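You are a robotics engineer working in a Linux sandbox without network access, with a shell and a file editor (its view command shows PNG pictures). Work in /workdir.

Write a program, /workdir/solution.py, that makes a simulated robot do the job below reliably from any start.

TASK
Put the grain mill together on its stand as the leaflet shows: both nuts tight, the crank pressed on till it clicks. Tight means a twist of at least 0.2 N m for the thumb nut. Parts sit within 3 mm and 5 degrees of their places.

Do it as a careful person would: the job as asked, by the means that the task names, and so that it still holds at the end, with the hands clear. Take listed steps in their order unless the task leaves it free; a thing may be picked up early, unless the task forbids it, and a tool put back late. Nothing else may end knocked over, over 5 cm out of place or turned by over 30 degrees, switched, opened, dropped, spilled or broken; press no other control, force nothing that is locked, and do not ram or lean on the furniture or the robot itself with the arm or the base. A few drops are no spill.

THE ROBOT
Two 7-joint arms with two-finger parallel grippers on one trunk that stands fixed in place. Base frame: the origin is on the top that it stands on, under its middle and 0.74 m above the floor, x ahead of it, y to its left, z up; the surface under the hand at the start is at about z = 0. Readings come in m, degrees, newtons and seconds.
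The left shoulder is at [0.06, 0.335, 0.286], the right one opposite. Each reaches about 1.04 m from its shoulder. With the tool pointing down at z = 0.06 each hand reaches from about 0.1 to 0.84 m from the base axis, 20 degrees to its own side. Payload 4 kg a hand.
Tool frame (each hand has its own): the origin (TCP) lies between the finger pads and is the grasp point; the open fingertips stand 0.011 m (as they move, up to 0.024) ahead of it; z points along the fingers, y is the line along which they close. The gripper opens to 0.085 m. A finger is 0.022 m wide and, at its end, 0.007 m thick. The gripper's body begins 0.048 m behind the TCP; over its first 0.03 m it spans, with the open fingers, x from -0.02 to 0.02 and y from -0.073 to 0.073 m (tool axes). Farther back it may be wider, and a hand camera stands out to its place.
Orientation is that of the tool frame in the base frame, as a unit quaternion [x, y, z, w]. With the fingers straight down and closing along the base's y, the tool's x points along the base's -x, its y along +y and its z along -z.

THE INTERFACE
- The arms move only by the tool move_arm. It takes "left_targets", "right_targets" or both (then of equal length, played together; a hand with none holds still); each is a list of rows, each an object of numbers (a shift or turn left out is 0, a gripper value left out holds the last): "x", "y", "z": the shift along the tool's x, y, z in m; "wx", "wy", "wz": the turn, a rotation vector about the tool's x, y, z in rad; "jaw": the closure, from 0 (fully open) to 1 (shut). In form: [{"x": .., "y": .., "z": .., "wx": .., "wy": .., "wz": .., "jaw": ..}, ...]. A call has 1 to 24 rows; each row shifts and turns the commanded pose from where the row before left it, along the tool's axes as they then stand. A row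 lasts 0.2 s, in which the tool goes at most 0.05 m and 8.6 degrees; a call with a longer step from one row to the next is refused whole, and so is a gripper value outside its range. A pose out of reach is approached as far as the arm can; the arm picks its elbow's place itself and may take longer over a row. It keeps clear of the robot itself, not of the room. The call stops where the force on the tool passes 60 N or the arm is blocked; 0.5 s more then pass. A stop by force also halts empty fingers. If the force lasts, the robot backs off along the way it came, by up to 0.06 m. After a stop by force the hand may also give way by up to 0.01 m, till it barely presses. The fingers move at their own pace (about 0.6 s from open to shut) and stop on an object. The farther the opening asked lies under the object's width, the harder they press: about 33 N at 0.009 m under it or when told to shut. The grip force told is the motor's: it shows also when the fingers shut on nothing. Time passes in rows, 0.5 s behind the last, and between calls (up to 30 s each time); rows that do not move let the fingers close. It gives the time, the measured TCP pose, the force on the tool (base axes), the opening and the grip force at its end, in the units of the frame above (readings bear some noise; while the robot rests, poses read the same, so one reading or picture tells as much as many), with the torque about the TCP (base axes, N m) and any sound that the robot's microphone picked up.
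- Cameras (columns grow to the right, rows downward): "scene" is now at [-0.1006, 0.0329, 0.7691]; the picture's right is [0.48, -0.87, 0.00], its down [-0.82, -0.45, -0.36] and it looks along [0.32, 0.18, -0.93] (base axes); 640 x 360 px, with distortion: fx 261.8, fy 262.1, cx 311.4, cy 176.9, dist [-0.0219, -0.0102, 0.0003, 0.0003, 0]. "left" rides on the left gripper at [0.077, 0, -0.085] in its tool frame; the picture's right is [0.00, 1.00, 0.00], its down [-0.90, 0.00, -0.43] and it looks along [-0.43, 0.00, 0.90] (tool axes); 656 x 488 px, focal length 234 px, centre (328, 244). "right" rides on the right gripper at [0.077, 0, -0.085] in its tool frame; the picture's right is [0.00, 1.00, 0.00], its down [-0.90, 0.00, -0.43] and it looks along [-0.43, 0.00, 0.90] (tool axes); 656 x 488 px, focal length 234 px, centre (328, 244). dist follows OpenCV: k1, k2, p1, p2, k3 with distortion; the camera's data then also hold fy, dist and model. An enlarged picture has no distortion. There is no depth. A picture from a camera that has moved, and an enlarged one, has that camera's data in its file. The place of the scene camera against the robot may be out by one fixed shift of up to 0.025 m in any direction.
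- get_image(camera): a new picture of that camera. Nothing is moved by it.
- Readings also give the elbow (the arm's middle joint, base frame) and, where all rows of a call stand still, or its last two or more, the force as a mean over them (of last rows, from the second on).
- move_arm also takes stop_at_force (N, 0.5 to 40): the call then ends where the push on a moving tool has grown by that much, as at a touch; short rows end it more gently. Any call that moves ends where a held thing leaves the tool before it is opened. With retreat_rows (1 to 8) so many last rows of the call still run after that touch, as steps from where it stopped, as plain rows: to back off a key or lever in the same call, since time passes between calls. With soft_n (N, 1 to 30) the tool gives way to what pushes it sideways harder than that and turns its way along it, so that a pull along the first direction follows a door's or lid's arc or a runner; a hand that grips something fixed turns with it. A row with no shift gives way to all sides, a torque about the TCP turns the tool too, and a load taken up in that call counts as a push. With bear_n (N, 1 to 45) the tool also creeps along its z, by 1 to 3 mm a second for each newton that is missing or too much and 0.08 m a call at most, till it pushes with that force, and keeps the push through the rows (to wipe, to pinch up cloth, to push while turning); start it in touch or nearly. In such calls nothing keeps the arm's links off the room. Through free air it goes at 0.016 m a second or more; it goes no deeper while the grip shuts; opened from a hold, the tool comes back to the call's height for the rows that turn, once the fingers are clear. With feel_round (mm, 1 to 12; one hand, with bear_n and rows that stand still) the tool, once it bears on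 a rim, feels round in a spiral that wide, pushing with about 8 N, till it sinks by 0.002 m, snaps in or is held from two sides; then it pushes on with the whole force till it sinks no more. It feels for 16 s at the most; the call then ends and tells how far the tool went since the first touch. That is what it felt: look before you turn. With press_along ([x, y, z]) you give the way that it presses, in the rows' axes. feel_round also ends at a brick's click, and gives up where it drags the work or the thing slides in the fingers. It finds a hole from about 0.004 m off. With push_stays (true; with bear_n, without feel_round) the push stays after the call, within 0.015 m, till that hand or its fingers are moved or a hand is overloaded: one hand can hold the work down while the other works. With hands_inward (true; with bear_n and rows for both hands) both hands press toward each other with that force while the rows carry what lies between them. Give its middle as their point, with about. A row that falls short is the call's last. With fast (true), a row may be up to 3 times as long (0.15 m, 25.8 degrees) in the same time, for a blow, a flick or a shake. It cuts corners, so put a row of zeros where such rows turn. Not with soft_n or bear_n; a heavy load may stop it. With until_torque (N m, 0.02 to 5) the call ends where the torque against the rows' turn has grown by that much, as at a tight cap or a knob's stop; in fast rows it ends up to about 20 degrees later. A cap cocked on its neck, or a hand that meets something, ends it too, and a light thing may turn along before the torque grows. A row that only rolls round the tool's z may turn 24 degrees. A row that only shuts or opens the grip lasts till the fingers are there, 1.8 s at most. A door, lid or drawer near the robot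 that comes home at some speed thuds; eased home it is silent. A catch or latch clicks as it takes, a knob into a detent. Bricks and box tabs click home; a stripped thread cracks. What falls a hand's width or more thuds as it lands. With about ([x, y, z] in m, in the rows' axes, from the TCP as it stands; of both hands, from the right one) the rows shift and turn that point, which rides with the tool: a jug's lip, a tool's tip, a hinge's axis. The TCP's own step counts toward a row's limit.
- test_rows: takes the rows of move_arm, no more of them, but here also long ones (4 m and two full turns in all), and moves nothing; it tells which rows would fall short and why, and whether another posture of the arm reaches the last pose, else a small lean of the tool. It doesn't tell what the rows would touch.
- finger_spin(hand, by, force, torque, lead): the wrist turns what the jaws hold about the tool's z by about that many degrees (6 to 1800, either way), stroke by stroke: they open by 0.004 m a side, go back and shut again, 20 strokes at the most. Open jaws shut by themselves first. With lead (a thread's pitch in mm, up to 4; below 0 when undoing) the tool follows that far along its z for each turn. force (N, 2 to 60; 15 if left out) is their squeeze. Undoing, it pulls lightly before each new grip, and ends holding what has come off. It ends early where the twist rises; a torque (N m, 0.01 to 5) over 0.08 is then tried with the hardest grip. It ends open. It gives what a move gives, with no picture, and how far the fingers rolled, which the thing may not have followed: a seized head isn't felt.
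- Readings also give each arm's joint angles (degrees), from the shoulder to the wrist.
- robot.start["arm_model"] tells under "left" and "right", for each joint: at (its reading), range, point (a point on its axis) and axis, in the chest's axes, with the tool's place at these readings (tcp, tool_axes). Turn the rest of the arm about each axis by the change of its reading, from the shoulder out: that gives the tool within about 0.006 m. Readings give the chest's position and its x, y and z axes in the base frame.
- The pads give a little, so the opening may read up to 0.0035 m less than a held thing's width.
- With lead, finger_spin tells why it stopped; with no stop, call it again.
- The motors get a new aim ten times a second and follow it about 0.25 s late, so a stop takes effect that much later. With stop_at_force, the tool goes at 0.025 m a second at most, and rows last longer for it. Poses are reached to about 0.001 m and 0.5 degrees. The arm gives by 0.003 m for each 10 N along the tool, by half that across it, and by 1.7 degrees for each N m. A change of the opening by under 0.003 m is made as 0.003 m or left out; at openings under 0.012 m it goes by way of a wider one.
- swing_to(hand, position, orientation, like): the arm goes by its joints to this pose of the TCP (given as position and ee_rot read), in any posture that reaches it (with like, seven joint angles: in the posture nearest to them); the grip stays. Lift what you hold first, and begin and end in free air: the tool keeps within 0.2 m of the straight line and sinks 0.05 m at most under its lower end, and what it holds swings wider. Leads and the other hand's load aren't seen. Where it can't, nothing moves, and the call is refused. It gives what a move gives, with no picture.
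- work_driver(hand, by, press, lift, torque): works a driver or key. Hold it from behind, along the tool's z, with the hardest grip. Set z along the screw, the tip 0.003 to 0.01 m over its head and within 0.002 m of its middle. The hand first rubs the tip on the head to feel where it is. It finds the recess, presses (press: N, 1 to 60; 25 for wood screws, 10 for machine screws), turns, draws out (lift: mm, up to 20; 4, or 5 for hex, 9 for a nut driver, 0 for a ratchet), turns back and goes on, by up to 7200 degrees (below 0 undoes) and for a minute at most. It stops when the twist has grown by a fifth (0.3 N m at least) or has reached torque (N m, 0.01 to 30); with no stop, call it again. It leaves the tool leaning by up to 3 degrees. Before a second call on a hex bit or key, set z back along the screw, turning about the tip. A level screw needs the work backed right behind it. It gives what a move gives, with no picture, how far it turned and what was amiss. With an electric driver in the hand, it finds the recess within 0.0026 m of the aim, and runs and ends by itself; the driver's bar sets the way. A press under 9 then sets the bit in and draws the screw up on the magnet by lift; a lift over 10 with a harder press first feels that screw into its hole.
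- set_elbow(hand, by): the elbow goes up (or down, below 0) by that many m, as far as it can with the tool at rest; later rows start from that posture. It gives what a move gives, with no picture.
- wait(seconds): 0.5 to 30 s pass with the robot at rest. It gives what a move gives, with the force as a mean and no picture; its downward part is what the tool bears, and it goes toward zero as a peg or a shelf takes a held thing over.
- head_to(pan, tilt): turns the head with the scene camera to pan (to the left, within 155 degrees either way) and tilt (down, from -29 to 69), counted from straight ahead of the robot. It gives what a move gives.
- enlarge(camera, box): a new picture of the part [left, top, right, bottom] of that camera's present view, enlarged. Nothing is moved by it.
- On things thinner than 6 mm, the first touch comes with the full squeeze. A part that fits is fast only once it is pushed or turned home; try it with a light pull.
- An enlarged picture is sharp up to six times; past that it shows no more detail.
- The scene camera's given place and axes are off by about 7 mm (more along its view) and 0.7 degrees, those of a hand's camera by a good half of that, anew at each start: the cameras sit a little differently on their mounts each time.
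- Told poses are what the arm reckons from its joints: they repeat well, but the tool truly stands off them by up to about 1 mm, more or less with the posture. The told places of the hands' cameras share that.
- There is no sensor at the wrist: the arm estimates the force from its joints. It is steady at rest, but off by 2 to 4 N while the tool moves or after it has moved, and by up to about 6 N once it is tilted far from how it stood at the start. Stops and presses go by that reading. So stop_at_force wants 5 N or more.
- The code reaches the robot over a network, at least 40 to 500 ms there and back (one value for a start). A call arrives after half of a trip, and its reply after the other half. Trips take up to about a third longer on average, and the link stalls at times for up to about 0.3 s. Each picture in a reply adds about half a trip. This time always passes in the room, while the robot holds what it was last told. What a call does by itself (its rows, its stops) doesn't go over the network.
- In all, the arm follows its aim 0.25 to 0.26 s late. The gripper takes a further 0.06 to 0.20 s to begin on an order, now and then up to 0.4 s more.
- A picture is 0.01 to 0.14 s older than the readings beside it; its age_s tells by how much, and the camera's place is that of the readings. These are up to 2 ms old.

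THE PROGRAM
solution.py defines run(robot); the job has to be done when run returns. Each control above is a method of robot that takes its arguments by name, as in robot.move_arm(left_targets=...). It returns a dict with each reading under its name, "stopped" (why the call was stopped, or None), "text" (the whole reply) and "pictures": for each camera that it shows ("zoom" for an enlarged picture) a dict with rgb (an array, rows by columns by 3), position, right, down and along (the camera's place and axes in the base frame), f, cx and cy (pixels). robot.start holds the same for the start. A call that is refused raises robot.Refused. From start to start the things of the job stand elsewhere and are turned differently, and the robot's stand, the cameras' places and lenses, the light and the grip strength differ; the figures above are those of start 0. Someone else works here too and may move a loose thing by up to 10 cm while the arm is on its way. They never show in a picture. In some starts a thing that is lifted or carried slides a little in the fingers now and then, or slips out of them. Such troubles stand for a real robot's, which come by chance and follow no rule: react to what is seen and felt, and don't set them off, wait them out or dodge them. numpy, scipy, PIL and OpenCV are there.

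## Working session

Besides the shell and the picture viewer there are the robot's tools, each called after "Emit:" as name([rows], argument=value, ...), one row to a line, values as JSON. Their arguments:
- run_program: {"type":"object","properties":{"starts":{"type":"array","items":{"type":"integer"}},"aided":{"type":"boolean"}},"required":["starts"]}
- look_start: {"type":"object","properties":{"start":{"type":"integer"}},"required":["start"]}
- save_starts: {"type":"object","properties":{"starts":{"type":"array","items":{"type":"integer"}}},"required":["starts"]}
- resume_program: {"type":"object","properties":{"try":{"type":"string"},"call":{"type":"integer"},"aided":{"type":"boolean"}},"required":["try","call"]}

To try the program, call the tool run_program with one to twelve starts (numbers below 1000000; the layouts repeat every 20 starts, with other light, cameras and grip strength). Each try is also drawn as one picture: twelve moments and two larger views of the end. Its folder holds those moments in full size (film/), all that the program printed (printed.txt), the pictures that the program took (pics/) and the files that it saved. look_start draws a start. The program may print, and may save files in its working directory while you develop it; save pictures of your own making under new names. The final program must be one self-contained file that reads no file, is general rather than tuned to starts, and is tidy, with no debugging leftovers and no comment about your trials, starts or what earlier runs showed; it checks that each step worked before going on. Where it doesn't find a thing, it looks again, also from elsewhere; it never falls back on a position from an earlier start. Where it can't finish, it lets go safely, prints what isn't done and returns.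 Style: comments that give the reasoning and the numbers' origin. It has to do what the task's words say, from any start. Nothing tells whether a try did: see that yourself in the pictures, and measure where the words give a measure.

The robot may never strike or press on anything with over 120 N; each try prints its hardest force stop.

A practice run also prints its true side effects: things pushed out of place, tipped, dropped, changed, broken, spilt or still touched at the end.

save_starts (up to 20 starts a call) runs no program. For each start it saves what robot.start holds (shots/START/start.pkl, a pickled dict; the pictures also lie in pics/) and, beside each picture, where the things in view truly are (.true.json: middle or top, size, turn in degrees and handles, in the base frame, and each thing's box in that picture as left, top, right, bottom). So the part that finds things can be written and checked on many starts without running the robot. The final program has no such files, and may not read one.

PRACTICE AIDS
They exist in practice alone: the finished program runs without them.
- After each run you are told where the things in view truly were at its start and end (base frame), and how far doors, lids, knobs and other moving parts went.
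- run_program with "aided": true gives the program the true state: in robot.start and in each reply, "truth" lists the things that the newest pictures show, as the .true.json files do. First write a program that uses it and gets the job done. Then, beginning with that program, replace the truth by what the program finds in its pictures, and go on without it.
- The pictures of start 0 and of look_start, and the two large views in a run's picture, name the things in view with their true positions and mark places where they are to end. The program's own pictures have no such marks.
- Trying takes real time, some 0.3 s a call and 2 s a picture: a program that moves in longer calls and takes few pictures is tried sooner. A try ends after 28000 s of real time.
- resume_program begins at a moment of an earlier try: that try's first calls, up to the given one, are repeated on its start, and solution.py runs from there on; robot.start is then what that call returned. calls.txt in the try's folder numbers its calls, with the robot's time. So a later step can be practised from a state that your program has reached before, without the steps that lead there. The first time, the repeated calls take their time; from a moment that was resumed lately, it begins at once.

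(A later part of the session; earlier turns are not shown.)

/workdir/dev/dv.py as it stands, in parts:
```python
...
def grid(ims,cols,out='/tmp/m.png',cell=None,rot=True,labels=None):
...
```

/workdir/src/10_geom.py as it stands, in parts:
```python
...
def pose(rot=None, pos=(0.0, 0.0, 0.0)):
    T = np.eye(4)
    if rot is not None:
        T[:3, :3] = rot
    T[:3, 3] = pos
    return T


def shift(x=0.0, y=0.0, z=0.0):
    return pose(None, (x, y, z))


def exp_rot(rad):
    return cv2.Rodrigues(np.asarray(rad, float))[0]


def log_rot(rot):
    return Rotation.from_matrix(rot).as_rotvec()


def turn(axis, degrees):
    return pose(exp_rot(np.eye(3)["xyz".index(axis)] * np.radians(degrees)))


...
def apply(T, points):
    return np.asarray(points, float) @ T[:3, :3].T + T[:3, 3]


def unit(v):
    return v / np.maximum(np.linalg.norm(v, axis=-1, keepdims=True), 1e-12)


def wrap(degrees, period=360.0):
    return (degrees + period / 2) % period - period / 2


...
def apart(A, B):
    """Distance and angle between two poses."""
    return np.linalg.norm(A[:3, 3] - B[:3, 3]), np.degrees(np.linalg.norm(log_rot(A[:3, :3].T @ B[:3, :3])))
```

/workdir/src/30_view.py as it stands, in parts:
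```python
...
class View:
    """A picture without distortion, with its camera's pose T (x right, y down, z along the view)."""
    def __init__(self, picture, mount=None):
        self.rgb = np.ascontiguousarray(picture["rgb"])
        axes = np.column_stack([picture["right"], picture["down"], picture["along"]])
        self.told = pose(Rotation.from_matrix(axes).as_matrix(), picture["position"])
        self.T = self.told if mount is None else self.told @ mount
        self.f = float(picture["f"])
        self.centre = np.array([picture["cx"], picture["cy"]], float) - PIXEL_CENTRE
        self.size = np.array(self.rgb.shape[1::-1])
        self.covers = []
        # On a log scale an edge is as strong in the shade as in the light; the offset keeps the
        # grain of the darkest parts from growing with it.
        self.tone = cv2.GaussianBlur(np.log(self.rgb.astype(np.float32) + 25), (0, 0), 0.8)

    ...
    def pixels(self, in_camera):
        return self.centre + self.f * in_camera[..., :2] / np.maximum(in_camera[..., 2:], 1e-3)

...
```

```bash
cd /workdir; grep -E '^(start|x\+30| wait|zero|y\+|z\+|back|swing|z |x |y |touch)' runs/005_start0/printed.txt | head -44 | cut -c1-190
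```

```text
start 0.0 [0.4109, 0.2063, 0.3589] [-0.001, 1.0, 0.0, 0.002] [0.0, 0.0, 0.0] [-2.3, 9.5, -26.1, 87.5, 4.3, 83.8, 156.0] None 0.0851
x+30 0.8 [0.381, 0.2068, 0.3585] [-0.001, 1.0, 0.0, 0.003] [0.5, -1.4, -0.6] [-2.9, 5.3, -26.4, 92.0, 2.5, 82.9, 156.2] None 0.0851
 wait 1.8 [0.3812, 0.2066, 0.3585] [-0.001, 1.0, 0.0, 0.002] [0.8, -0.5, -1.1] [-2.9, 5.5, -26.4, 91.8, 2.5, 83.1, 156.2] None 0.0851
x+30 2.6 [0.3504, 0.2062, 0.3587] [-0.001, 1.0, 0.0, 0.004] [-1.5, -0.2, 0.9] [-3.2, 1.1, -26.6, 96.1, 0.7, 82.6, 156.5] None 0.0851
 wait 3.7 [0.3508, 0.2062, 0.3585] [-0.001, 1.0, 0.0, 0.002] [-1.1, -0.2, 1.1] [-3.2, 1.3, -26.6, 95.9, 0.7, 82.8, 156.5] None 0.0851
x+30 4.4 [0.3203, 0.2062, 0.3579] [-0.001, 1.0, 0.0, 0.003] [-0.6, -1.4, 0.1] [-3.2, -3.1, -26.5, 99.7, -1.2, 82.7, 156.8] None 0.0851
 wait 5.5 [0.3208, 0.2061, 0.3584] [-0.001, 1.0, 0.0, 0.002] [-0.4, -2.2, 0.0] [-3.2, -2.9, -26.5, 99.5, -1.2, 82.9, 156.7] None 0.0851
zero 6.2 [0.3208, 0.2061, 0.3584] [-0.001, 1.0, 0.0, 0.002] [-0.5, -2.1, -0.1] [-3.2, -2.9, -26.5, 99.5, -1.2, 82.9, 156.7] None 0.0851
zero 7.0 [0.3207, 0.2061, 0.3584] [-0.001, 1.0, 0.0, 0.002] [-0.4, -2.3, -0.1] [-3.2, -2.9, -26.5, 99.5, -1.2, 82.9, 156.7] None 0.0851
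zero 7.8 [0.3207, 0.2061, 0.3584] [-0.001, 1.0, 0.0, 0.002] [-0.5, -2.2, 0.0] [-3.2, -2.9, -26.5, 99.5, -1.2, 82.9, 156.8] None 0.0851
y+0.5 8.5 [0.3206, 0.2069, 0.3584] [-0.001, 1.0, 0.0, 0.002] [0.6, -2.0, -0.3] [-3.3, -3.0, -26.4, 99.6, -1.3, 82.9, 157.0] None 0.0851
y+0.5 9.3 [0.3206, 0.2069, 0.3585] [-0.001, 1.0, 0.0, 0.002] [0.6, -2.1, -0.2] [-3.3, -3.0, -26.4, 99.6, -1.3, 82.9, 157.0] None 0.0851
y+0.5 10.1 [0.3213, 0.2074, 0.3582] [-0.001, 1.0, 0.0, 0.002] [-1.1, -0.8, 0.1] [-3.3, -2.9, -26.4, 99.5, -1.2, 82.9, 157.0] None 0.0851
y+0.5 10.8 [0.3209, 0.2082, 0.3581] [-0.001, 1.0, 0.0, 0.002] [0.2, -0.9, 0.2] [-3.4, -3.1, -26.2, 99.7, -1.3, 82.9, 157.2] None 0.0851
y+0.5 11.6 [0.3209, 0.2081, 0.3582] [-0.001, 1.0, 0.0, 0.002] [0.3, -1.0, 0.1] [-3.4, -3.0, -26.3, 99.6, -1.3, 82.9, 157.2] None 0.0851
y+0.5 12.3 [0.3203, 0.2091, 0.3583] [-0.001, 1.0, 0.0, 0.002] [1.0, -0.6, -1.2] [-3.5, -3.2, -26.1, 99.8, -1.3, 82.9, 157.4] None 0.0851
z+40 13.1 [0.3208, 0.2094, 0.3185] [-0.001, 1.0, 0.001, 0.001] [1.4, -0.1, 1.5] [-3.0, -1.9, -26.4, 106.1, -0.8, 75.6, 156.7] None 0.0851
z+40 13.8 [0.3208, 0.2092, 0.2788] [-0.001, 1.0, 0.0, 0.001] [0.1, -0.6, 1.3] [-2.3, 0.2, -26.8, 112.0, 0.1, 67.8, 155.4] None 0.0851
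z+40 14.6 [0.3205, 0.2089, 0.238] [-0.001, 1.0, 0.001, 0.001] [-1.6, 0.5, 0.7] [-1.4, 3.2, -27.3, 117.5, 1.8, 59.6, 153.2] None 0.0851
 wait 15.7 [0.3205, 0.2091, 0.2384] [-0.001, 1.0, 0.0, 0.002] [-1.7, 0.5, 0.9] [-1.5, 3.1, -27.3, 117.5, 1.7, 59.6, 153.3] None 0.0851
 wait 16.7 [0.3205, 0.2091, 0.2384] [-0.001, 1.0, 0.0, 0.002] [-1.6, 0.5, 0.8] [-1.5, 3.1, -27.3, 117.5, 1.7, 59.6, 153.3] None 0.0851
 wait 17.8 [0.3205, 0.2091, 0.2384] [-0.001, 1.0, 0.0, 0.002] [-1.5, 0.5, 1.0] [-1.5, 3.1, -27.3, 117.5, 1.7, 59.6, 153.3] None 0.0851
back 20.1 [0.4106, 0.209, 0.3591] [-0.001, 1.0, 0.0, 0.002] [-1.1, -0.2, 0.5] [-1.6, 9.3, -24.6, 87.7, 4.0, 83.7, 156.8] None 0.0851
swing 27.2 [0.3003, -0.55, 0.3996] [0.001, 1.0, 0.0, 0.0] [0.0, -1.0, -0.5] [84.9, -49.6, 54.2, 89.2, 43.9, 117.0, 160.6] None 0.0851
swing 29.7 [0.3799, 0.0498, 0.3001] [-0.001, 1.0, -0.002, -0.002] [0.3, 0.4, 0.1] [36.0, 17.0, -6.5, 87.7, 1.6, 75.5, 137.2] None 0.0851
 wait 30.8 [0.3799, 0.0499, 0.3] [-0.002, 1.0, -0.003, -0.002] [0.3, 0.4, 0.3] [36.0, 17.0, -6.5, 87.7, 1.6, 75.4, 137.2] None 0.0851
 wait 31.8 [0.3799, 0.0499, 0.3] [-0.002, 1.0, -0.003, -0.002] [0.4, 0.6, 0.2] [36.0, 17.0, -6.5, 87.7, 1.6, 75.4, 137.2] None 0.0851
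swing 37.0 [0.3799, 0.0499, 0.3001] [0.708, -0.706, -0.002, 0.001] [-0.8, -1.3, -0.1] [39.5, 16.9, -2.0, 87.6, 0.6, 75.7, 48.3] None 0.0851
 wait 38.2 [0.38, 0.05, 0.3001] [0.708, -0.706, -0.002, 0.001] [-0.9, -1.2, -0.1] [39.5, 16.9, -2.1, 87.6, 0.6, 75.7, 48.4] None 0.0851
 wait 39.3 [0.38, 0.05, 0.3001] [0.708, -0.706, -0.002, 0.001] [-0.9, -1.3, -0.1] [39.5, 16.9, -2.1, 87.6, 0.6, 75.7, 48.4] None 0.0851
swing 44.5 [0.3799, 0.05, 0.3001] [1.0, -0.002, -0.001, 0.002] [-0.4, 0.2, -0.6] [38.1, 16.8, -3.7, 87.8, 0.9, 75.4, -41.7] None 0.0851
 wait 45.6 [0.3798, 0.0499, 0.3] [1.0, -0.002, -0.001, 0.002] [-0.2, 0.2, -0.6] [38.2, 16.8, -3.7, 87.8, 0.9, 75.4, -41.6] None 0.0851
 wait 46.6 [0.3798, 0.0499, 0.3] [1.0, -0.002, -0.001, 0.002] [-0.1, 0.2, -0.6] [38.2, 16.8, -3.7, 87.8, 0.9, 75.4, -41.6] None 0.0851
swing 51.9 [0.3803, 0.0499, 0.2997] [0.708, 0.706, 0.001, 0.002] [-1.0, -2.8, 1.3] [38.1, 16.8, -4.0, 87.9, 1.2, 75.2, -132.0] None 0.0851
 wait 53.0 [0.3803, 0.0499, 0.2997] [0.708, 0.706, 0.001, 0.002] [-0.9, -2.7, 1.5] [38.1, 16.8, -4.0, 87.9, 1.2, 75.2, -132.0] None 0.0851
 wait 54.1 [0.3803, 0.0499, 0.2997] [0.708, 0.706, 0.001, 0.002] [-0.9, -2.8, 1.4] [38.1, 16.8, -4.0, 87.9, 1.2, 75.2, -132.0] None 0.0851
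swing 68.3 [0.3798, 0.0499, 0.3] [0.0, 1.0, -0.001, 0.0] [1.0, -0.8, 2.7] [36.6, 16.9, -5.9, 87.8, 1.7, 75.4, 137.3] None 0.0851
 wait 69.4 [0.3798, 0.0499, 0.3] [0.0, 1.0, -0.001, 0.0] [1.1, -0.7, 2.7] [36.7, 16.9, -5.9, 87.8, 1.7, 75.4, 137.2] None 0.0851
 wait 70.5 [0.3798, 0.0499, 0.3] [0.0, 1.0, -0.001, 0.0] [1.0, -0.8, 2.7] [36.7, 16.9, -5.9, 87.8, 1.7, 75.4, 137.2] None 0.0851
z 72.0 [0.3798, 0.0499, 0.2496] [0.0, 1.0, -0.001, 0.0] [0.0, -1.3, 0.4] [36.3, 19.2, -6.4, 94.3, 2.3, 66.6, 136.7] None 0.0851
x 74.0 [0.2197, 0.05, 0.2495] [0.0, 1.0, -0.001, 0.0] [-1.0, -0.3, 0.5] [47.1, 6.4, -14.3, 111.3, 1.8, 62.4, 117.8] None 0.0851
y 76.0 [0.22, -0.1097, 0.2495] [0.0, 1.0, -0.001, 0.0] [-0.1, 0.8, 0.2] [60.3, 25.2, -14.4, 85.8, 6.5, 69.7, 104.3] None 0.0851
z 78.5 [0.3, -0.11, 0.0499] [0.002, 1.0, 0.0, -0.002] [0.2, 0.2, 0.5] [54.3, 44.2, -11.0, 93.7, 11.0, 43.2, 109.9] None 0.0
touch 82.0 [0.2996, -0.1099, 0.0248] [0.002, 1.0, 0.0, -0.002] [0.2, -1.3, 3.7] [55.5, 46.6, -9.2, 94.4, 10.2, 39.9, 110.5] stopped in row 14 (left hand): the force on the tool changed by as
```

```bash
cd /workdir; cat > src/50_arm.py <<'EOF'
# ----------------------------------------------------------------------------------------------
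# One arm: its joints, its moves and its camera
# ----------------------------------------------------------------------------------------------

# Fingers down, closing along the base's y, the camera on the robot's side of the hand.
DOWN = pose(np.diag([-1.0, 1.0, -1.0]))
FULL_OPENING = 85 * MM


def tip_ahead(opening):
    """How far the fingertips stand ahead of the TCP. Each finger rides on a 57.5 mm link that stands
    37 mm out when open, which gives the 11 to 24 mm of the robot's description."""
    out = 37 * MM - (FULL_OPENING - opening) / 2
    return np.sqrt((57.5 * MM) ** 2 - out ** 2) - 33 * MM


class Chain:
    """An arm's kinematics, for many postures at once. Joint angles in degrees."""

    def __init__(self, model, chest):
        self.zero = np.array(model["at"], float)
        self.low, self.high = np.array(model["range"], float).T
        self.points = np.array(model["point"], float) + chest
        self.axes = unit(np.array(model["axis"], float))
        self.tool = pose(Rotation.from_matrix(np.array(model["tool_axes"]).T).as_matrix(), np.array(model["tcp"]) + chest)
        self.cross = np.array([np.cross(np.eye(3), a) for a in self.axes])

    def forward(self, q):
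        """The tool's poses, and the joints' points and axes."""
        a = np.radians(np.atleast_2d(q) - self.zero)
        T = np.tile(np.eye(4), (len(a), 1, 1))
        points, axes = [], []
        for i, K in enumerate(self.cross):
            points.append(T[:, :3, :3] @ self.points[i] + T[:, :3, 3])
            axes.append(T[:, :3, :3] @ self.axes[i])
            step = np.tile(np.eye(4), (len(a), 1, 1))
            step[:, :3, :3] += np.sin(a[:, i])[:, None, None] * K + (1 - np.cos(a[:, i]))[:, None, None] * (K @ K)
            step[:, :3, 3] = self.points[i] - step[:, :3, :3] @ self.points[i]
            T = T @ step
        return T @ self.tool, np.stack(points, 1), np.stack(axes, 1)

    def follow(self, q, goals, swivel_free=True):
        """The postures that reach the goals from q by the least motion, and how much room (degrees)
        they leave to the joints' ends and to the stretched elbow and wrist; -1 where out of reach."""
        q = np.array(q, float)
        use = np.array([1, 1, 1 if swivel_free else 0, 1, 1, 1, 1.0])
        for _ in range(14):
            T, points, axes = self.forward(q)
            miss = np.hstack([goals[:, :3, 3] - T[:, :3, 3],
                              0.3 * Rotation.from_matrix(goals[:, :3, :3] @ T[:, :3, :3].transpose(0, 2, 1)).as_rotvec()])
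            if np.abs(miss).max() < 0.2 * MM:
                break
            J = np.concatenate([np.cross(axes, T[:, None, :3, 3] - points), 0.3 * axes], axis=2) * use[:, None]
            step = np.degrees(J @ np.linalg.solve(J.transpose(0, 2, 1) @ J + 1e-4 * np.eye(6), miss[..., None]))[..., 0]
            q += step * np.minimum(1, 30 / np.maximum(np.abs(step).max(1, keepdims=True), 1e-9))
        return q, np.where(np.abs(miss).max(1) < MM, self.room(q), -1.0)

    def room(self, q):
        return np.minimum(np.minimum(q - self.low, self.high - q).min(1), np.minimum(q[:, 3] - 18, np.abs(q[:, 5]) - 4))

    def solve(self, goals, swivel=0.0):
        """Postures with the elbow up, or swivelled aside by joint 3, and their room."""
        wrist = goals[:, :3, 3] - goals[:, :3, 2] * np.linalg.norm(self.tool[:3, 3] - self.points[5]) - self.points[1]
        side = np.sign(self.axes[0, 2])
        q = np.tile([0.0, 25, swivel, 90, 0, 65, 0], (len(goals), 1))
        q[:, 0] = side * np.degrees(np.arctan2(wrist[:, 1], wrist[:, 0])) + 0.7 * swivel
        T = self.forward(q)[0]
        roll = np.arctan2(np.sum(goals[:, :3, 0] * T[:, :3, 1], 1), np.sum(goals[:, :3, 0] * T[:, :3, 0], 1))
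        q[:, 6] = np.degrees(roll) * np.sign(self.axes[6] @ self.tool[:3, 2])
        q, room = self.follow(q, goals, swivel_free=False)
        reached = (room != -1)
        q = wrap(q)
        return q, np.where(reached, self.room(q), -1.0)


class Arm:
    def __init__(self, robot, name):
        self.robot, self.name = robot, name
        self.chain = Chain(robot.start["arm_model"][name], np.array(robot.start["chest position"]))
        self.mount = np.eye(4)          # the camera's true pose against its told one
        self.read(robot.start)
        self.aim = self.T               # the commanded pose, from which rows count
        self.told_camera = inv(self.T) @ View(robot.start["pictures"][name]).told
        self.rested = True

    def read(self, reply):
        n = self.name
        self.reply = reply
        self.T = pose(Rotation.from_quat(reply[n + "_ee_rot"]).as_matrix(), reply[n + "_position"])
        self.q = np.array(reply[n + "_joint angles"], float)
        self.force = np.array(reply[n + "_wrist_force"], float)
        self.torque = np.array(reply[n + "_torque"], float)
        self.opening = reply[n + "_width"]
        self.squeeze = reply[n + "_grasp_force"]
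        return reply

    def rows(self, goals, pace, roll=8.0):
        """Rows along straight lines from the commanded pose through the goals."""
        rows, at = [], self.aim
        for goal in goals:
            way, spin = goal[:3, 3] - at[:3, 3], log_rot(at[:3, :3].T @ goal[:3, :3])
            n = int(max(1, np.ceil(np.linalg.norm(way) / pace), np.ceil(np.degrees(np.linalg.norm(spin)) / roll)))
            for k in range(n):
                axes = at[:3, :3] @ exp_rot(spin * k / n)
                rows.append(dict(zip(("x", "y", "z", "wx", "wy", "wz"), map(float, np.r_[axes.T @ way, spin] / n))))
            at = goal
        return rows

    def send(self, rows, **how):
        for first in range(0, len(rows), 24):
            reply = self.read(self.robot.move_arm(**{self.name + "_targets": rows[first:first + 24]}, **how))
            if reply["stopped"]:
                break
        self.rested = False
        return reply

    def move(self, *goals, pace=0.03, **how):
        """Go straight through the goals, at most `pace` m a row. Tells why it stopped, or None."""
        stopped = self.send(self.rows(goals, pace), **how)["stopped"]
        self.aim = self.T if stopped or "bear_n" in how else goals[-1]
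        return stopped

    def swing(self, goal, like):
        self.read(self.robot.swing_to(hand=self.name, position=goal[:3, 3].tolist(), like=[float(a) for a in like],
                                      orientation=Rotation.from_matrix(goal[:3, :3]).as_quat().tolist()))
        self.aim, self.rested = self.T if self.reply["stopped"] else goal, False
        return self.reply["stopped"]

    def jaw(self, opening):
        self.send([dict(jaw=float(np.clip(1 - opening / FULL_OPENING, 0, 1)))])

    def rest(self):
        """The arm creeps on for about half a second after a move, and a picture is older than its readings."""
        if not self.rested:
            self.read(self.robot.wait(seconds=0.5))
            self.rested = True

    def camera(self, T=None):
        return (self.T if T is None else T) @ self.told_camera @ self.mount

    def look(self, points=None):
        """A picture: the whole view, or enlarged (six times at most) so that it just holds the points."""
        self.rest()
        if points is None:
            return View(self.read(self.robot.get_image(camera=self.name))["pictures"][self.name], self.mount)
        whole = View(self.robot.start["pictures"][self.name])
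        at = np.clip(whole.pixels(apply(inv(self.camera()), points)), 0, whole.size)
        half = whole.size * np.clip((np.ptp(at, axis=0) / whole.size).max(), 1 / 6, 0.99) / 2
        middle = np.clip((at.min(0) + at.max(0)) / 2, half, whole.size - half)
        box = [float(v) for v in np.r_[middle - half, middle + half]]
        return View(self.read(self.robot.enlarge(camera=self.name, box=box))["pictures"]["zoom"], self.mount)


EOF
cat > dev/e5.py <<'EOF'
import pickle
np.set_printoptions(precision=4, suppress=True, linewidth=200)
def run(robot):
    A = {n: Arm(robot, n) for n in ('left', 'right')}
    log = []
    def ball(P, r): return np.array(P) + r * np.vstack([np.eye(3), -np.eye(3)])
    def shot(a, P, r, tag):
        v = a.look(ball(P, r))
        log.append(dict(tag=tag, hand=a.name, pic=a.reply['pictures']['zoom'], T={n: b.T for n, b in A.items()}, w={n: b.opening for n, b in A.items()}))
    def sw(a, T):
        best = max((a.chain.solve(T[None], s) + (s,) for s in (0, -30, 30, -60, 60)), key=lambda r: min(r[1][0], 15) - abs(r[2]) / 30)
        st = a.swing(T, best[0][0]); print('swing', a.name, T[:3, 3], best[0][0].round(), best[1].round(), '->', a.q.round(), st)
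    park = {'left': shift(0.3, 0.45, 0.36) @ DOWN, 'right': shift(0.3, -0.45, 0.36) @ DOWN}
    jobs = [('bush', 'right', 0.184, -0.13, 0, 0.009, 0.024), ('nut', 'right', 0.244, -0.126, 0, 0.006, 0.026), ('spacer', 'right', 0.243, 0.024, 0, 0.002, 0.02),
            ('ring', 'right', 0.168, -0.016, 0, 0.01, 0.051), ('set', 'right', 0.315, -0.223, 0, 0.002, 0.032), ('spindle', 'right', 0.428, -0.196, 0, 0.115, 0.01),
            ('crank', 'right', 0.4345, -0.0885, -30, 0.004, 0.03),
            ('cone', 'left', 0.466, 0.107, 0, 0.002, 0.034), ('housing', 'left', 0.306, 0.397, 90, 0.022, 0.06), ('hopper', 'left', 0.433, 0.307 - 0.043, 0, 0.040, 0.003),
            ('bin', 'left', 0.141, 0.207, 86, 0.025, 0.06), ('bridge', 'left', 0.296, 0.163, -6, 0.002, 0.026)]
    for name, h, x, y, yaw, ztip, w in jobs:
        if name == 'bin': h = 'right'
        a = A[h]; b = A['left' if h == 'right' else 'right']; s = 1 if h == 'left' else -1
        if name == 'crank': yaw = -120
        G = shift(x, y, ztip + tip_ahead(w)) @ turn('z', yaw) @ DOWN
        sw(b, park[b.name])
        sw(a, shift(0, 0, 0.3 - G[2, 3]) @ G)
        a.jaw(min(0.085, w + 0.02))
        a.move(shift(0, 0, 0.04) @ G)
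        P = np.array([x, y + (0.043 if name == 'hopper' else 0), ztip])
        r = {'hopper': 0.06, 'bin': 0.07, 'bridge': 0.08, 'crank': 0.06}.get(name, max(0.025, w * 0.8))
        shot(a, P, r, name + ' table')
        print(name, a.move(G, pace=0.005, stop_at_force=10))
        a.jaw(0)
        print('  grip', a.opening, a.squeeze, a.force)
        shot(a, P, r, name + ' gripped')
        print(a.move(shift(0, 0, 0.03) @ G, pace=0.01), a.move(shift(0, 0, 0.32 - G[2, 3]) @ G), a.opening, a.squeeze, a.force)
        H = shift(0.33, 0.06 * s, 0.36) @ turn('z', 90 * s if name not in ('bin', 'bridge', 'crank') else 0) @ DOWN
        sw(a, H)
        Q = apply(H @ inv(G), P); print('  carried', a.opening, a.squeeze, a.force)
        shot(a, Q, r, name + ' held')
        if name == 'spindle': Q = Q + [0, 0, -0.085]
        for el in (0, -22):
            # the other camera, fingers above it, looks level or upward
            Rv = turn('z', -90 * s + 180) @ turn('y', -(90 - el - 25.5 + 20)) @ DOWN
            Rv = turn('z', 90 * s) @ turn('y', -(90 - el - 25.5 + 20)) @ DOWN
            ray = np.array([0, s * np.cos(np.radians(el)), -np.sin(np.radians(el))])
            cam = Q - ray * 0.26
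            Tv = pose(Rv[:3, :3], cam - Rv[:3, :3] @ b.told_camera[:3, 3])
            try:
                if el == 0: sw(b, Tv)
                else: print(b.move(Tv), apart(b.T, Tv))
                shot(b, Q, r, name + f' side{el}')
            except robot.Refused as e: print('refused', e)
        b.move(shift(0, -0.1 * s, 0.08) @ b.T)
        sw(b, park[b.name])
        sw(a, shift(0, 0, 0.32 - G[2, 3]) @ G)
        a.move(shift(0, 0, 0.025) @ G); print('  down', a.move(G, pace=0.004, stop_at_force=8))
        a.jaw(min(0.085, w + 0.02))
        a.move(shift(0, 0, 0.3 - G[2, 3]) @ G)
        pickle.dump(log, open('log.pkl', 'wb'))
EOF
cat src/[1-5]*.py dev/e5.py > solution.py
```

```text
(no output)
```

Emit:
run_program(starts=[0])

```text
start 0: the program crashed; ended at 26 s after 6 calls; force stops 0; side effects: none; picture: runs/006_start0/film.png
truly, at the start (base frame, m): flour bin middle [0.141, 0.197, 0.023], turned -94.0 degrees; bush middle [0.184, -0.13, 0.009], turned -147.0 degrees; spindle middle [0.428, -0.196, 0.081], turned -81.0 degrees; spacer middle [0.243, 0.024, 0.005], turned 146.0 degrees; cone burr middle [0.466, 0.107, 0.013], turned 19.0 degrees; burr housing middle [0.306, 0.397, 0.019], turned 127.0 degrees; ring burr middle [0.168, -0.016, 0.012], turned 163.0 degrees; hopper middle [0.433, 0.307, 0.023], turned -106.0 degrees; bridge middle [0.296, 0.163, 0.005], turned -6.0 degrees; bush middle [0.107, -0.155, 0.009], turned -170.0 degrees; setting ring middle [0.315, -0.223, 0.005], turned 7.0 degrees; thumb nut middle [0.477, 0.028, 0.007], turned -168.0 degrees; thumb nut middle [0.244, -0.126, 0.007], turned 91.0 degrees; crank middle [0.429, -0.084, 0.012], turned -120.0 degrees; spindle holder middle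 [0.428, -0.196, 0.015], turned -81.0 degrees; grain mill leaflet middle [0.613, 0.031, 0.133], turned -89.0 degrees
truly, at the end (base frame, m): flour bin middle [0.141, 0.197, 0.023], turned -94.0 degrees; bush middle [0.184, -0.13, 0.009], turned -147.0 degrees; spindle middle [0.428, -0.196, 0.081], turned -81.0 degrees; spacer middle [0.243, 0.024, 0.005], turned 146.0 degrees; cone burr middle [0.466, 0.107, 0.013], turned 19.0 degrees; burr housing middle [0.306, 0.397, 0.019], turned 127.0 degrees; ring burr middle [0.168, -0.016, 0.012], turned 163.0 degrees; hopper middle [0.433, 0.307, 0.023], turned -106.0 degrees; bridge middle [0.296, 0.163, 0.005], turned -6.0 degrees; bush middle [0.107, -0.155, 0.009], turned -170.0 degrees; setting ring middle [0.315, -0.223, 0.005], turned 7.0 degrees; thumb nut middle [0.477, 0.028, 0.007], turned -168.0 degrees; thumb nut middle [0.244, -0.126, 0.007], turned 91.0 degrees; crank middle [0.429, -0.084, 0.012], turned -120.0 degrees; spindle holder middle [0.428, -0.196, 0.015], turned -81.0 degrees; long bolt middle [0.31, 0.495, 0.083], turned -90.0 degrees
swing left [0.3  0.45 0.36] [ -27.   -6.    0.  102.   -0.   84. -153.] [22.] -> [ -26.   -6.    0.  102.    0.   84. -153.] None
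swing right [ 0.184 -0.13   0.3  ] [ 58.  -9.   0. 116.   0.  73. 122.] [29.] -> [ 56.  -9.  -2. 116.  -0.  73. 122.] None
Traceback (most recent call last):
  File "solution.py", line 478, in run
    shot(a, P, r, name + ' table')
    ~~~~^^^^^^^^^^^^^^^^^^^^^^^^^^
  File "solution.py", line 456, in shot
    v = a.look(ball(P, r))
  File "solution.py", line 446, in look
    return View(self.read(self.robot.enlarge(camera=self.name, box=box))["pictures"]["zoom"], self.mount)
                ~~~~~~~~~^^^^^^^^^^^^^^^^^^^^^^^^^^^^^^^^^^^^^^^^^^^^^^^
  File "solution.py", line 384, in read
    self.T = pose(Rotation.from_quat(reply[n + "_ee_rot"]).as_matrix(), reply[n + "_position"])
                                     ~~~~~^^^^^^^^^^^^^^^
KeyError: 'right_ee_rot'
```

```bash
cd /workdir; python3 - <<'EOF'
s=open('src/50_arm.py').read()
s=s.replace('View(self.read(self.robot.get_image(camera=self.name))["pictures"]','View(self.robot.get_image(camera=self.name)["pictures"]')
s=s.replace('View(self.read(self.robot.enlarge(camera=self.name, box=box))["pictures"]','View(self.robot.enlarge(camera=self.name, box=box)["pictures"]')
open('src/50_arm.py','w').write(s)
s=open('src/30_view.py').read()
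s=s.replace('        self.rgb = np.ascontiguousarray(picture["rgb"])','        self.picture = picture\n        self.rgb = np.ascontiguousarray(picture["rgb"])')
open('src/30_view.py','w').write(s)
s=open('dev/e5.py').read()
s=s.replace("pic=a.reply['pictures']['zoom']","pic=v.picture")
open('dev/e5.py','w').write(s)
EOF
cat src/[1-5]*.py dev/e5.py > solution.py
```

```text
(no output)
```

Emit:
run_program(starts=[0])

```text
start 0: the program ran to its end; ended at 758 s after 336 calls; force stops 3, the hardest at 79 N; side effects: none; picture: runs/007_start0/film.png
truly, at the start (base frame, m): flour bin middle [0.141, 0.197, 0.023], turned -94.0 degrees; bush middle [0.184, -0.13, 0.009], turned -147.0 degrees; spindle middle [0.428, -0.196, 0.081], turned -81.0 degrees; spacer middle [0.243, 0.024, 0.005], turned 146.0 degrees; cone burr middle [0.466, 0.107, 0.013], turned 19.0 degrees; burr housing middle [0.306, 0.397, 0.019], turned 127.0 degrees; ring burr middle [0.168, -0.016, 0.012], turned 163.0 degrees; hopper middle [0.433, 0.307, 0.023], turned -106.0 degrees; bridge middle [0.296, 0.163, 0.005], turned -6.0 degrees; bush middle [0.107, -0.155, 0.009], turned -170.0 degrees; setting ring middle [0.315, -0.223, 0.005], turned 7.0 degrees; thumb nut middle [0.477, 0.028, 0.007], turned -168.0 degrees; thumb nut middle [0.244, -0.126, 0.007], turned 91.0 degrees; crank middle [0.429, -0.084, 0.012], turned -120.0 degrees; spindle holder middle [0.428, -0.196, 0.015], turned -81.0 degrees; grain mill leaflet middle [0.613, 0.031, 0.133], turned -89.0 degrees
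truly, at the end (base frame, m): flour bin middle [0.17, 0.195, 0.023], turned -94.0 degrees; bush middle [0.185, -0.13, 0.009], turned -146.0 degrees; spindle middle [0.428, -0.196, 0.081], turned -80.0 degrees; spacer middle [0.239, 0.091, 0.005], turned 143.0 degrees; cone burr middle [0.466, 0.107, 0.013], turned 19.0 degrees; burr housing middle [0.306, 0.397, 0.019], turned 127.0 degrees; ring burr middle [0.169, -0.016, 0.012], turned 163.0 degrees; hopper middle [0.433, 0.305, 0.023], turned -106.0 degrees; bridge middle [0.297, 0.163, 0.005], turned -6.0 degrees; bush middle [0.107, -0.155, 0.009], turned -170.0 degrees; setting ring middle [0.315, -0.223, 0.005], turned 8.0 degrees; thumb nut middle [0.477, 0.028, 0.007], turned -168.0 degrees; thumb nut middle [0.244, -0.126, 0.007], turned 92.0 degrees; crank middle [0.422, -0.08, 0.012], turned -120.0 degrees; sieve frame middle [0.265, -0.505, 0.02], turned -90.0 degrees; sieve frame middle [0.33, -0.385, 0.02], turned -90.0 degrees
.3  -0.45  0.36] [ -27.   -6.    0.  102.    0.   84. -153.] [22.] -> [ -28.   -6.   -1.  102.    0.   84. -153.] None
swing left [0.433 0.264 0.32 ] [-35.  19. -60.  92.  16.  79. 153.] [22.] -> [-34.  18. -59.  92.  16.  79. 153.] None
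  down None
swing left [0.3  0.45 0.36] [ -27.   -6.    0.  102.   -0.   84. -153.] [22.] -> [ -30.   -6.   -3.  102.   -0.   84. -153.] None
swing right [0.141 0.207 0.3  ] [ 109.   41.   60.   64.  -35.   92. -152.] [23.] -> [ 108.   40.   58.   64.  -33.   92. -153.] None
bin stopped in row 8 (right hand): the force on the tool changed by as much as was asked; the commanded pose now lies on the row's line, as far along as the tool got
  grip 0.0039 28.7 [-0.4 -0.5 11.7]
None None 0.0039 29.3 [ 0.6 -0.6 -1. ]
swing right [ 0.33 -0.06  0.36] [ 45.   9.   0.  86.   0.  84. 135.] [33.] -> [ 45.   9.   0.  86.  -0.  84. 135.] None
  carried 0.0039 29.5 [-0.4 -0.6 -1.2]
swing left [0.3305 0.1093 0.4088] [-18.  14.   0. 131. -72.  96. -34.] [14.] -> [-20.  14.  -2. 131. -72.  95. -34.] None
None (np.float64(0.00048268501836064016), np.float64(0.21553358146746127))
swing left [0.3  0.45 0.36] [ -27.   -6.    0.  102.   -0.   84. -153.] [22.] -> [ -29.   -6.   -2.  102.   -0.   84. -153.] None
swing right [0.141 0.207 0.32 ] [ 108.   40.   60.   60.  -34.   96. -153.] [21.] -> [ 107.   40.   57.   60.  -33.   95. -154.] None
  down stopped in row 6 (right hand): the force on the tool changed by as much as was asked; the commanded pose now lies on the row's line, as far along as the tool got
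swing right [ 0.3  -0.45  0.36] [ -27.   -6.    0.  102.    0.   84. -153.] [22.] -> [ -25.   -6.    2.  103.    0.   83. -153.] None
swing left [0.296 0.163 0.3  ] [ 35.  -1.   0. 109.  -0.  72. 151.] [24.] -> [ 15.  -1. -19. 109.  -0.  72. 152.] None
bridge None
  grip 0.026 32.9 [-0.3  0.2  1.9]
None None 0.026 33.1 [ 0.5 -2.   0.8]
swing left [0.33 0.06 0.36] [ 45.   9.   0.  86.  -0.  84. 135.] [33.] -> [ 43.  10.  -3.  86.   0.  84. 135.] None
  carried 0.026 33.1 [-0.3 -0.4  1.2]
swing right [ 0.3299 -0.1078  0.4048] [-18.  14.   0. 131. -72.  95. -33.] [14.] -> [-19.  14.  -1. 131. -72.  95. -33.] None
None (np.float64(0.0006568192214968921), np.float64(0.2928603457534177))
swing right [ 0.3  -0.45  0.36] [ -27.   -6.    0.  102.    0.   84. -153.] [22.] -> [ -30.   -6.   -3.  102.   -0.   84. -153.] None
swing left [0.296 0.163 0.32 ] [ 35.  -2.   0. 106.  -0.  76. 151.] [24.] -> [ 35.  -2.   0. 106.  -0.  76. 152.] None
  down None
```

```bash
cd /workdir; grep -v '^swing\|^None (' runs/007_start0/printed.txt | cut -c1-150; cat > /tmp/a.py <<'EOF'
exec(open('/workdir/dev/dv.py').read())
log=pickle.load(open('runs/007_start0/log.pkl','rb'))
s=[e for e in log if 'side0' in e['tag']]
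grid([e['pic']['rgb'] for e in s],4,cell=(440,328),labels=[e['tag'] for e in s])
EOF
python3 /tmp/a.py
```

```text
bush None
  grip 0.0232 32.8 [ 0.3 -1.2 -0.4]
None None 0.0232 33.0 [-0.4 -0.4 -1.5]
  carried 0.0232 32.7 [ 0.8 -1.8 -1.7]
  down None
nut None
  grip 0.026 33.1 [ 0.3 -0.7 -0.8]
None None 0.026 33.3 [-0.3 -1.3 -0.7]
  carried 0.026 33.0 [-0.8 -2.1 -2.4]
  down None
spacer None
  grip 0.0 26.3 [ 0.  -0.1 -0.6]
None None 0.0 26.6 [ 0.3 -0.7 -1.6]
  carried 0.0 26.5 [-0.3 -0.6 -0.9]
  down None
ring None
  grip 0.0504 32.8 [-0.4 -0.5  0.7]
None None 0.0504 32.9 [ 0.8 -1.2 -2.6]
  carried 0.0504 32.9 [-0.2 -0.6 -3.4]
  down None
set None
  grip 0.0315 32.3 [-0.5 -0.8 -0.1]
None None 0.0315 32.4 [ 0.4 -1.6 -1.1]
  carried 0.0315 32.9 [ 0.4 -0.9 -0.6]
  down None
spindle None
  grip 0.0099 32.7 [ 1.4 -0.5 -1.1]
None None 0.0099 32.8 [ 1.3 -0.5 -2.6]
  carried 0.0099 32.8 [ 1.1 -1.4 -1.8]
  down None
crank None
  grip 0.0048 30.5 [ 0.2 -1.2 -0.2]
None None 0.0048 30.6 [ 0.7 -0.6 -2.4]
  carried 0.0048 29.8 [ 0.4 -0.4 -1.4]
  down None
cone stopped in row 3 (left hand): the force on the tool changed by as much as was asked; the commanded pose now lies on the row's line, as far along 
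  grip 0.0 26.0 [-1.6  0.7  1.4]
stopped in row 5 (left hand): the force on the tool passed its limit at 71 N (the readings are from after the stop); the commanded pose is now the mea
  carried 0.0 0.0 [ 1.4 -1.8 -0.4]
  down stopped in row 3 (left hand): the force on the tool changed by as much as was asked; the commanded pose now lies on the row's line, as far alon
housing None
  grip 0.0591 32.4 [ 1.3 -0.5  1.7]
None None 0.0591 32.8 [-0.4  0.3 -1.1]
  carried 0.0591 32.4 [ 1.1 -0.6 -2.6]
  down None
hopper None
  grip 0.0039 28.9 [ 0.9 -1.1  1.4]
None None 0.0039 29.4 [ 1.9 -0.9 -2. ]
  carried 0.0039 29.1 [ 0.  -0.9 -1.1]
  down None
bin stopped in row 8 (right hand): the force on the tool changed by as much as was asked; the commanded pose now lies on the row's line, as far along 
  grip 0.0039 28.7 [-0.4 -0.5 11.7]
None None 0.0039 29.3 [ 0.6 -0.6 -1. ]
  carried 0.0039 29.5 [-0.4 -0.6 -1.2]
  down stopped in row 6 (right hand): the force on the tool changed by as much as was asked; the commanded pose now lies on the row's line, as far alo
bridge None
  grip 0.026 32.9 [-0.3  0.2  1.9]
None None 0.026 33.1 [ 0.5 -2.   0.8]
  carried 0.026 33.1 [-0.3 -0.4  1.2]
  down None
```

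View /tmp/m.png

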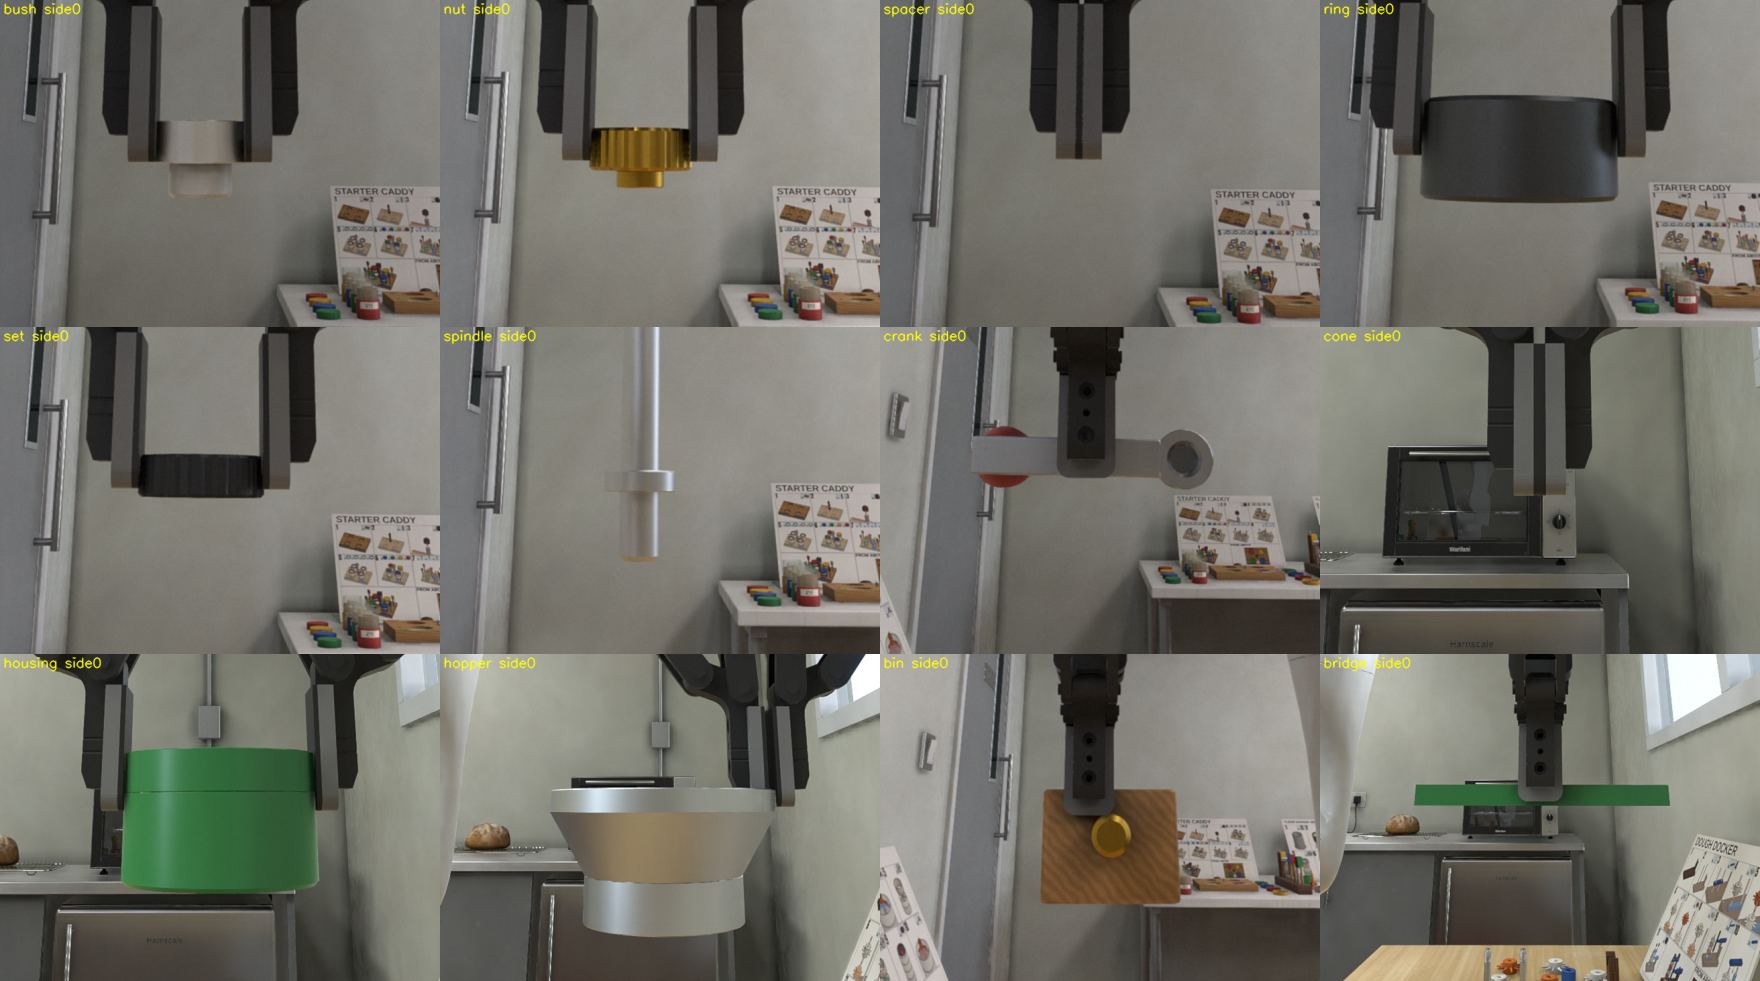

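```bash
cd /workdir; cat > /tmp/a.py <<'EOF'
exec(open('/workdir/dev/dv.py').read())
log=pickle.load(open('runs/007_start0/log.pkl','rb'))
D={e['tag']:e for e in log}
tags=['hopper side-22','crank side-22','set side-22','nut side-22','bridge side-22','spacer table','cone table','bin table','bush held','set held','hopper held','spindle held']
grid([D[t]['pic']['rgb'] for t in tags],4,cell=(400,298),labels=tags)
EOF
python3 /tmp/a.py
```

```text
(no output)
```

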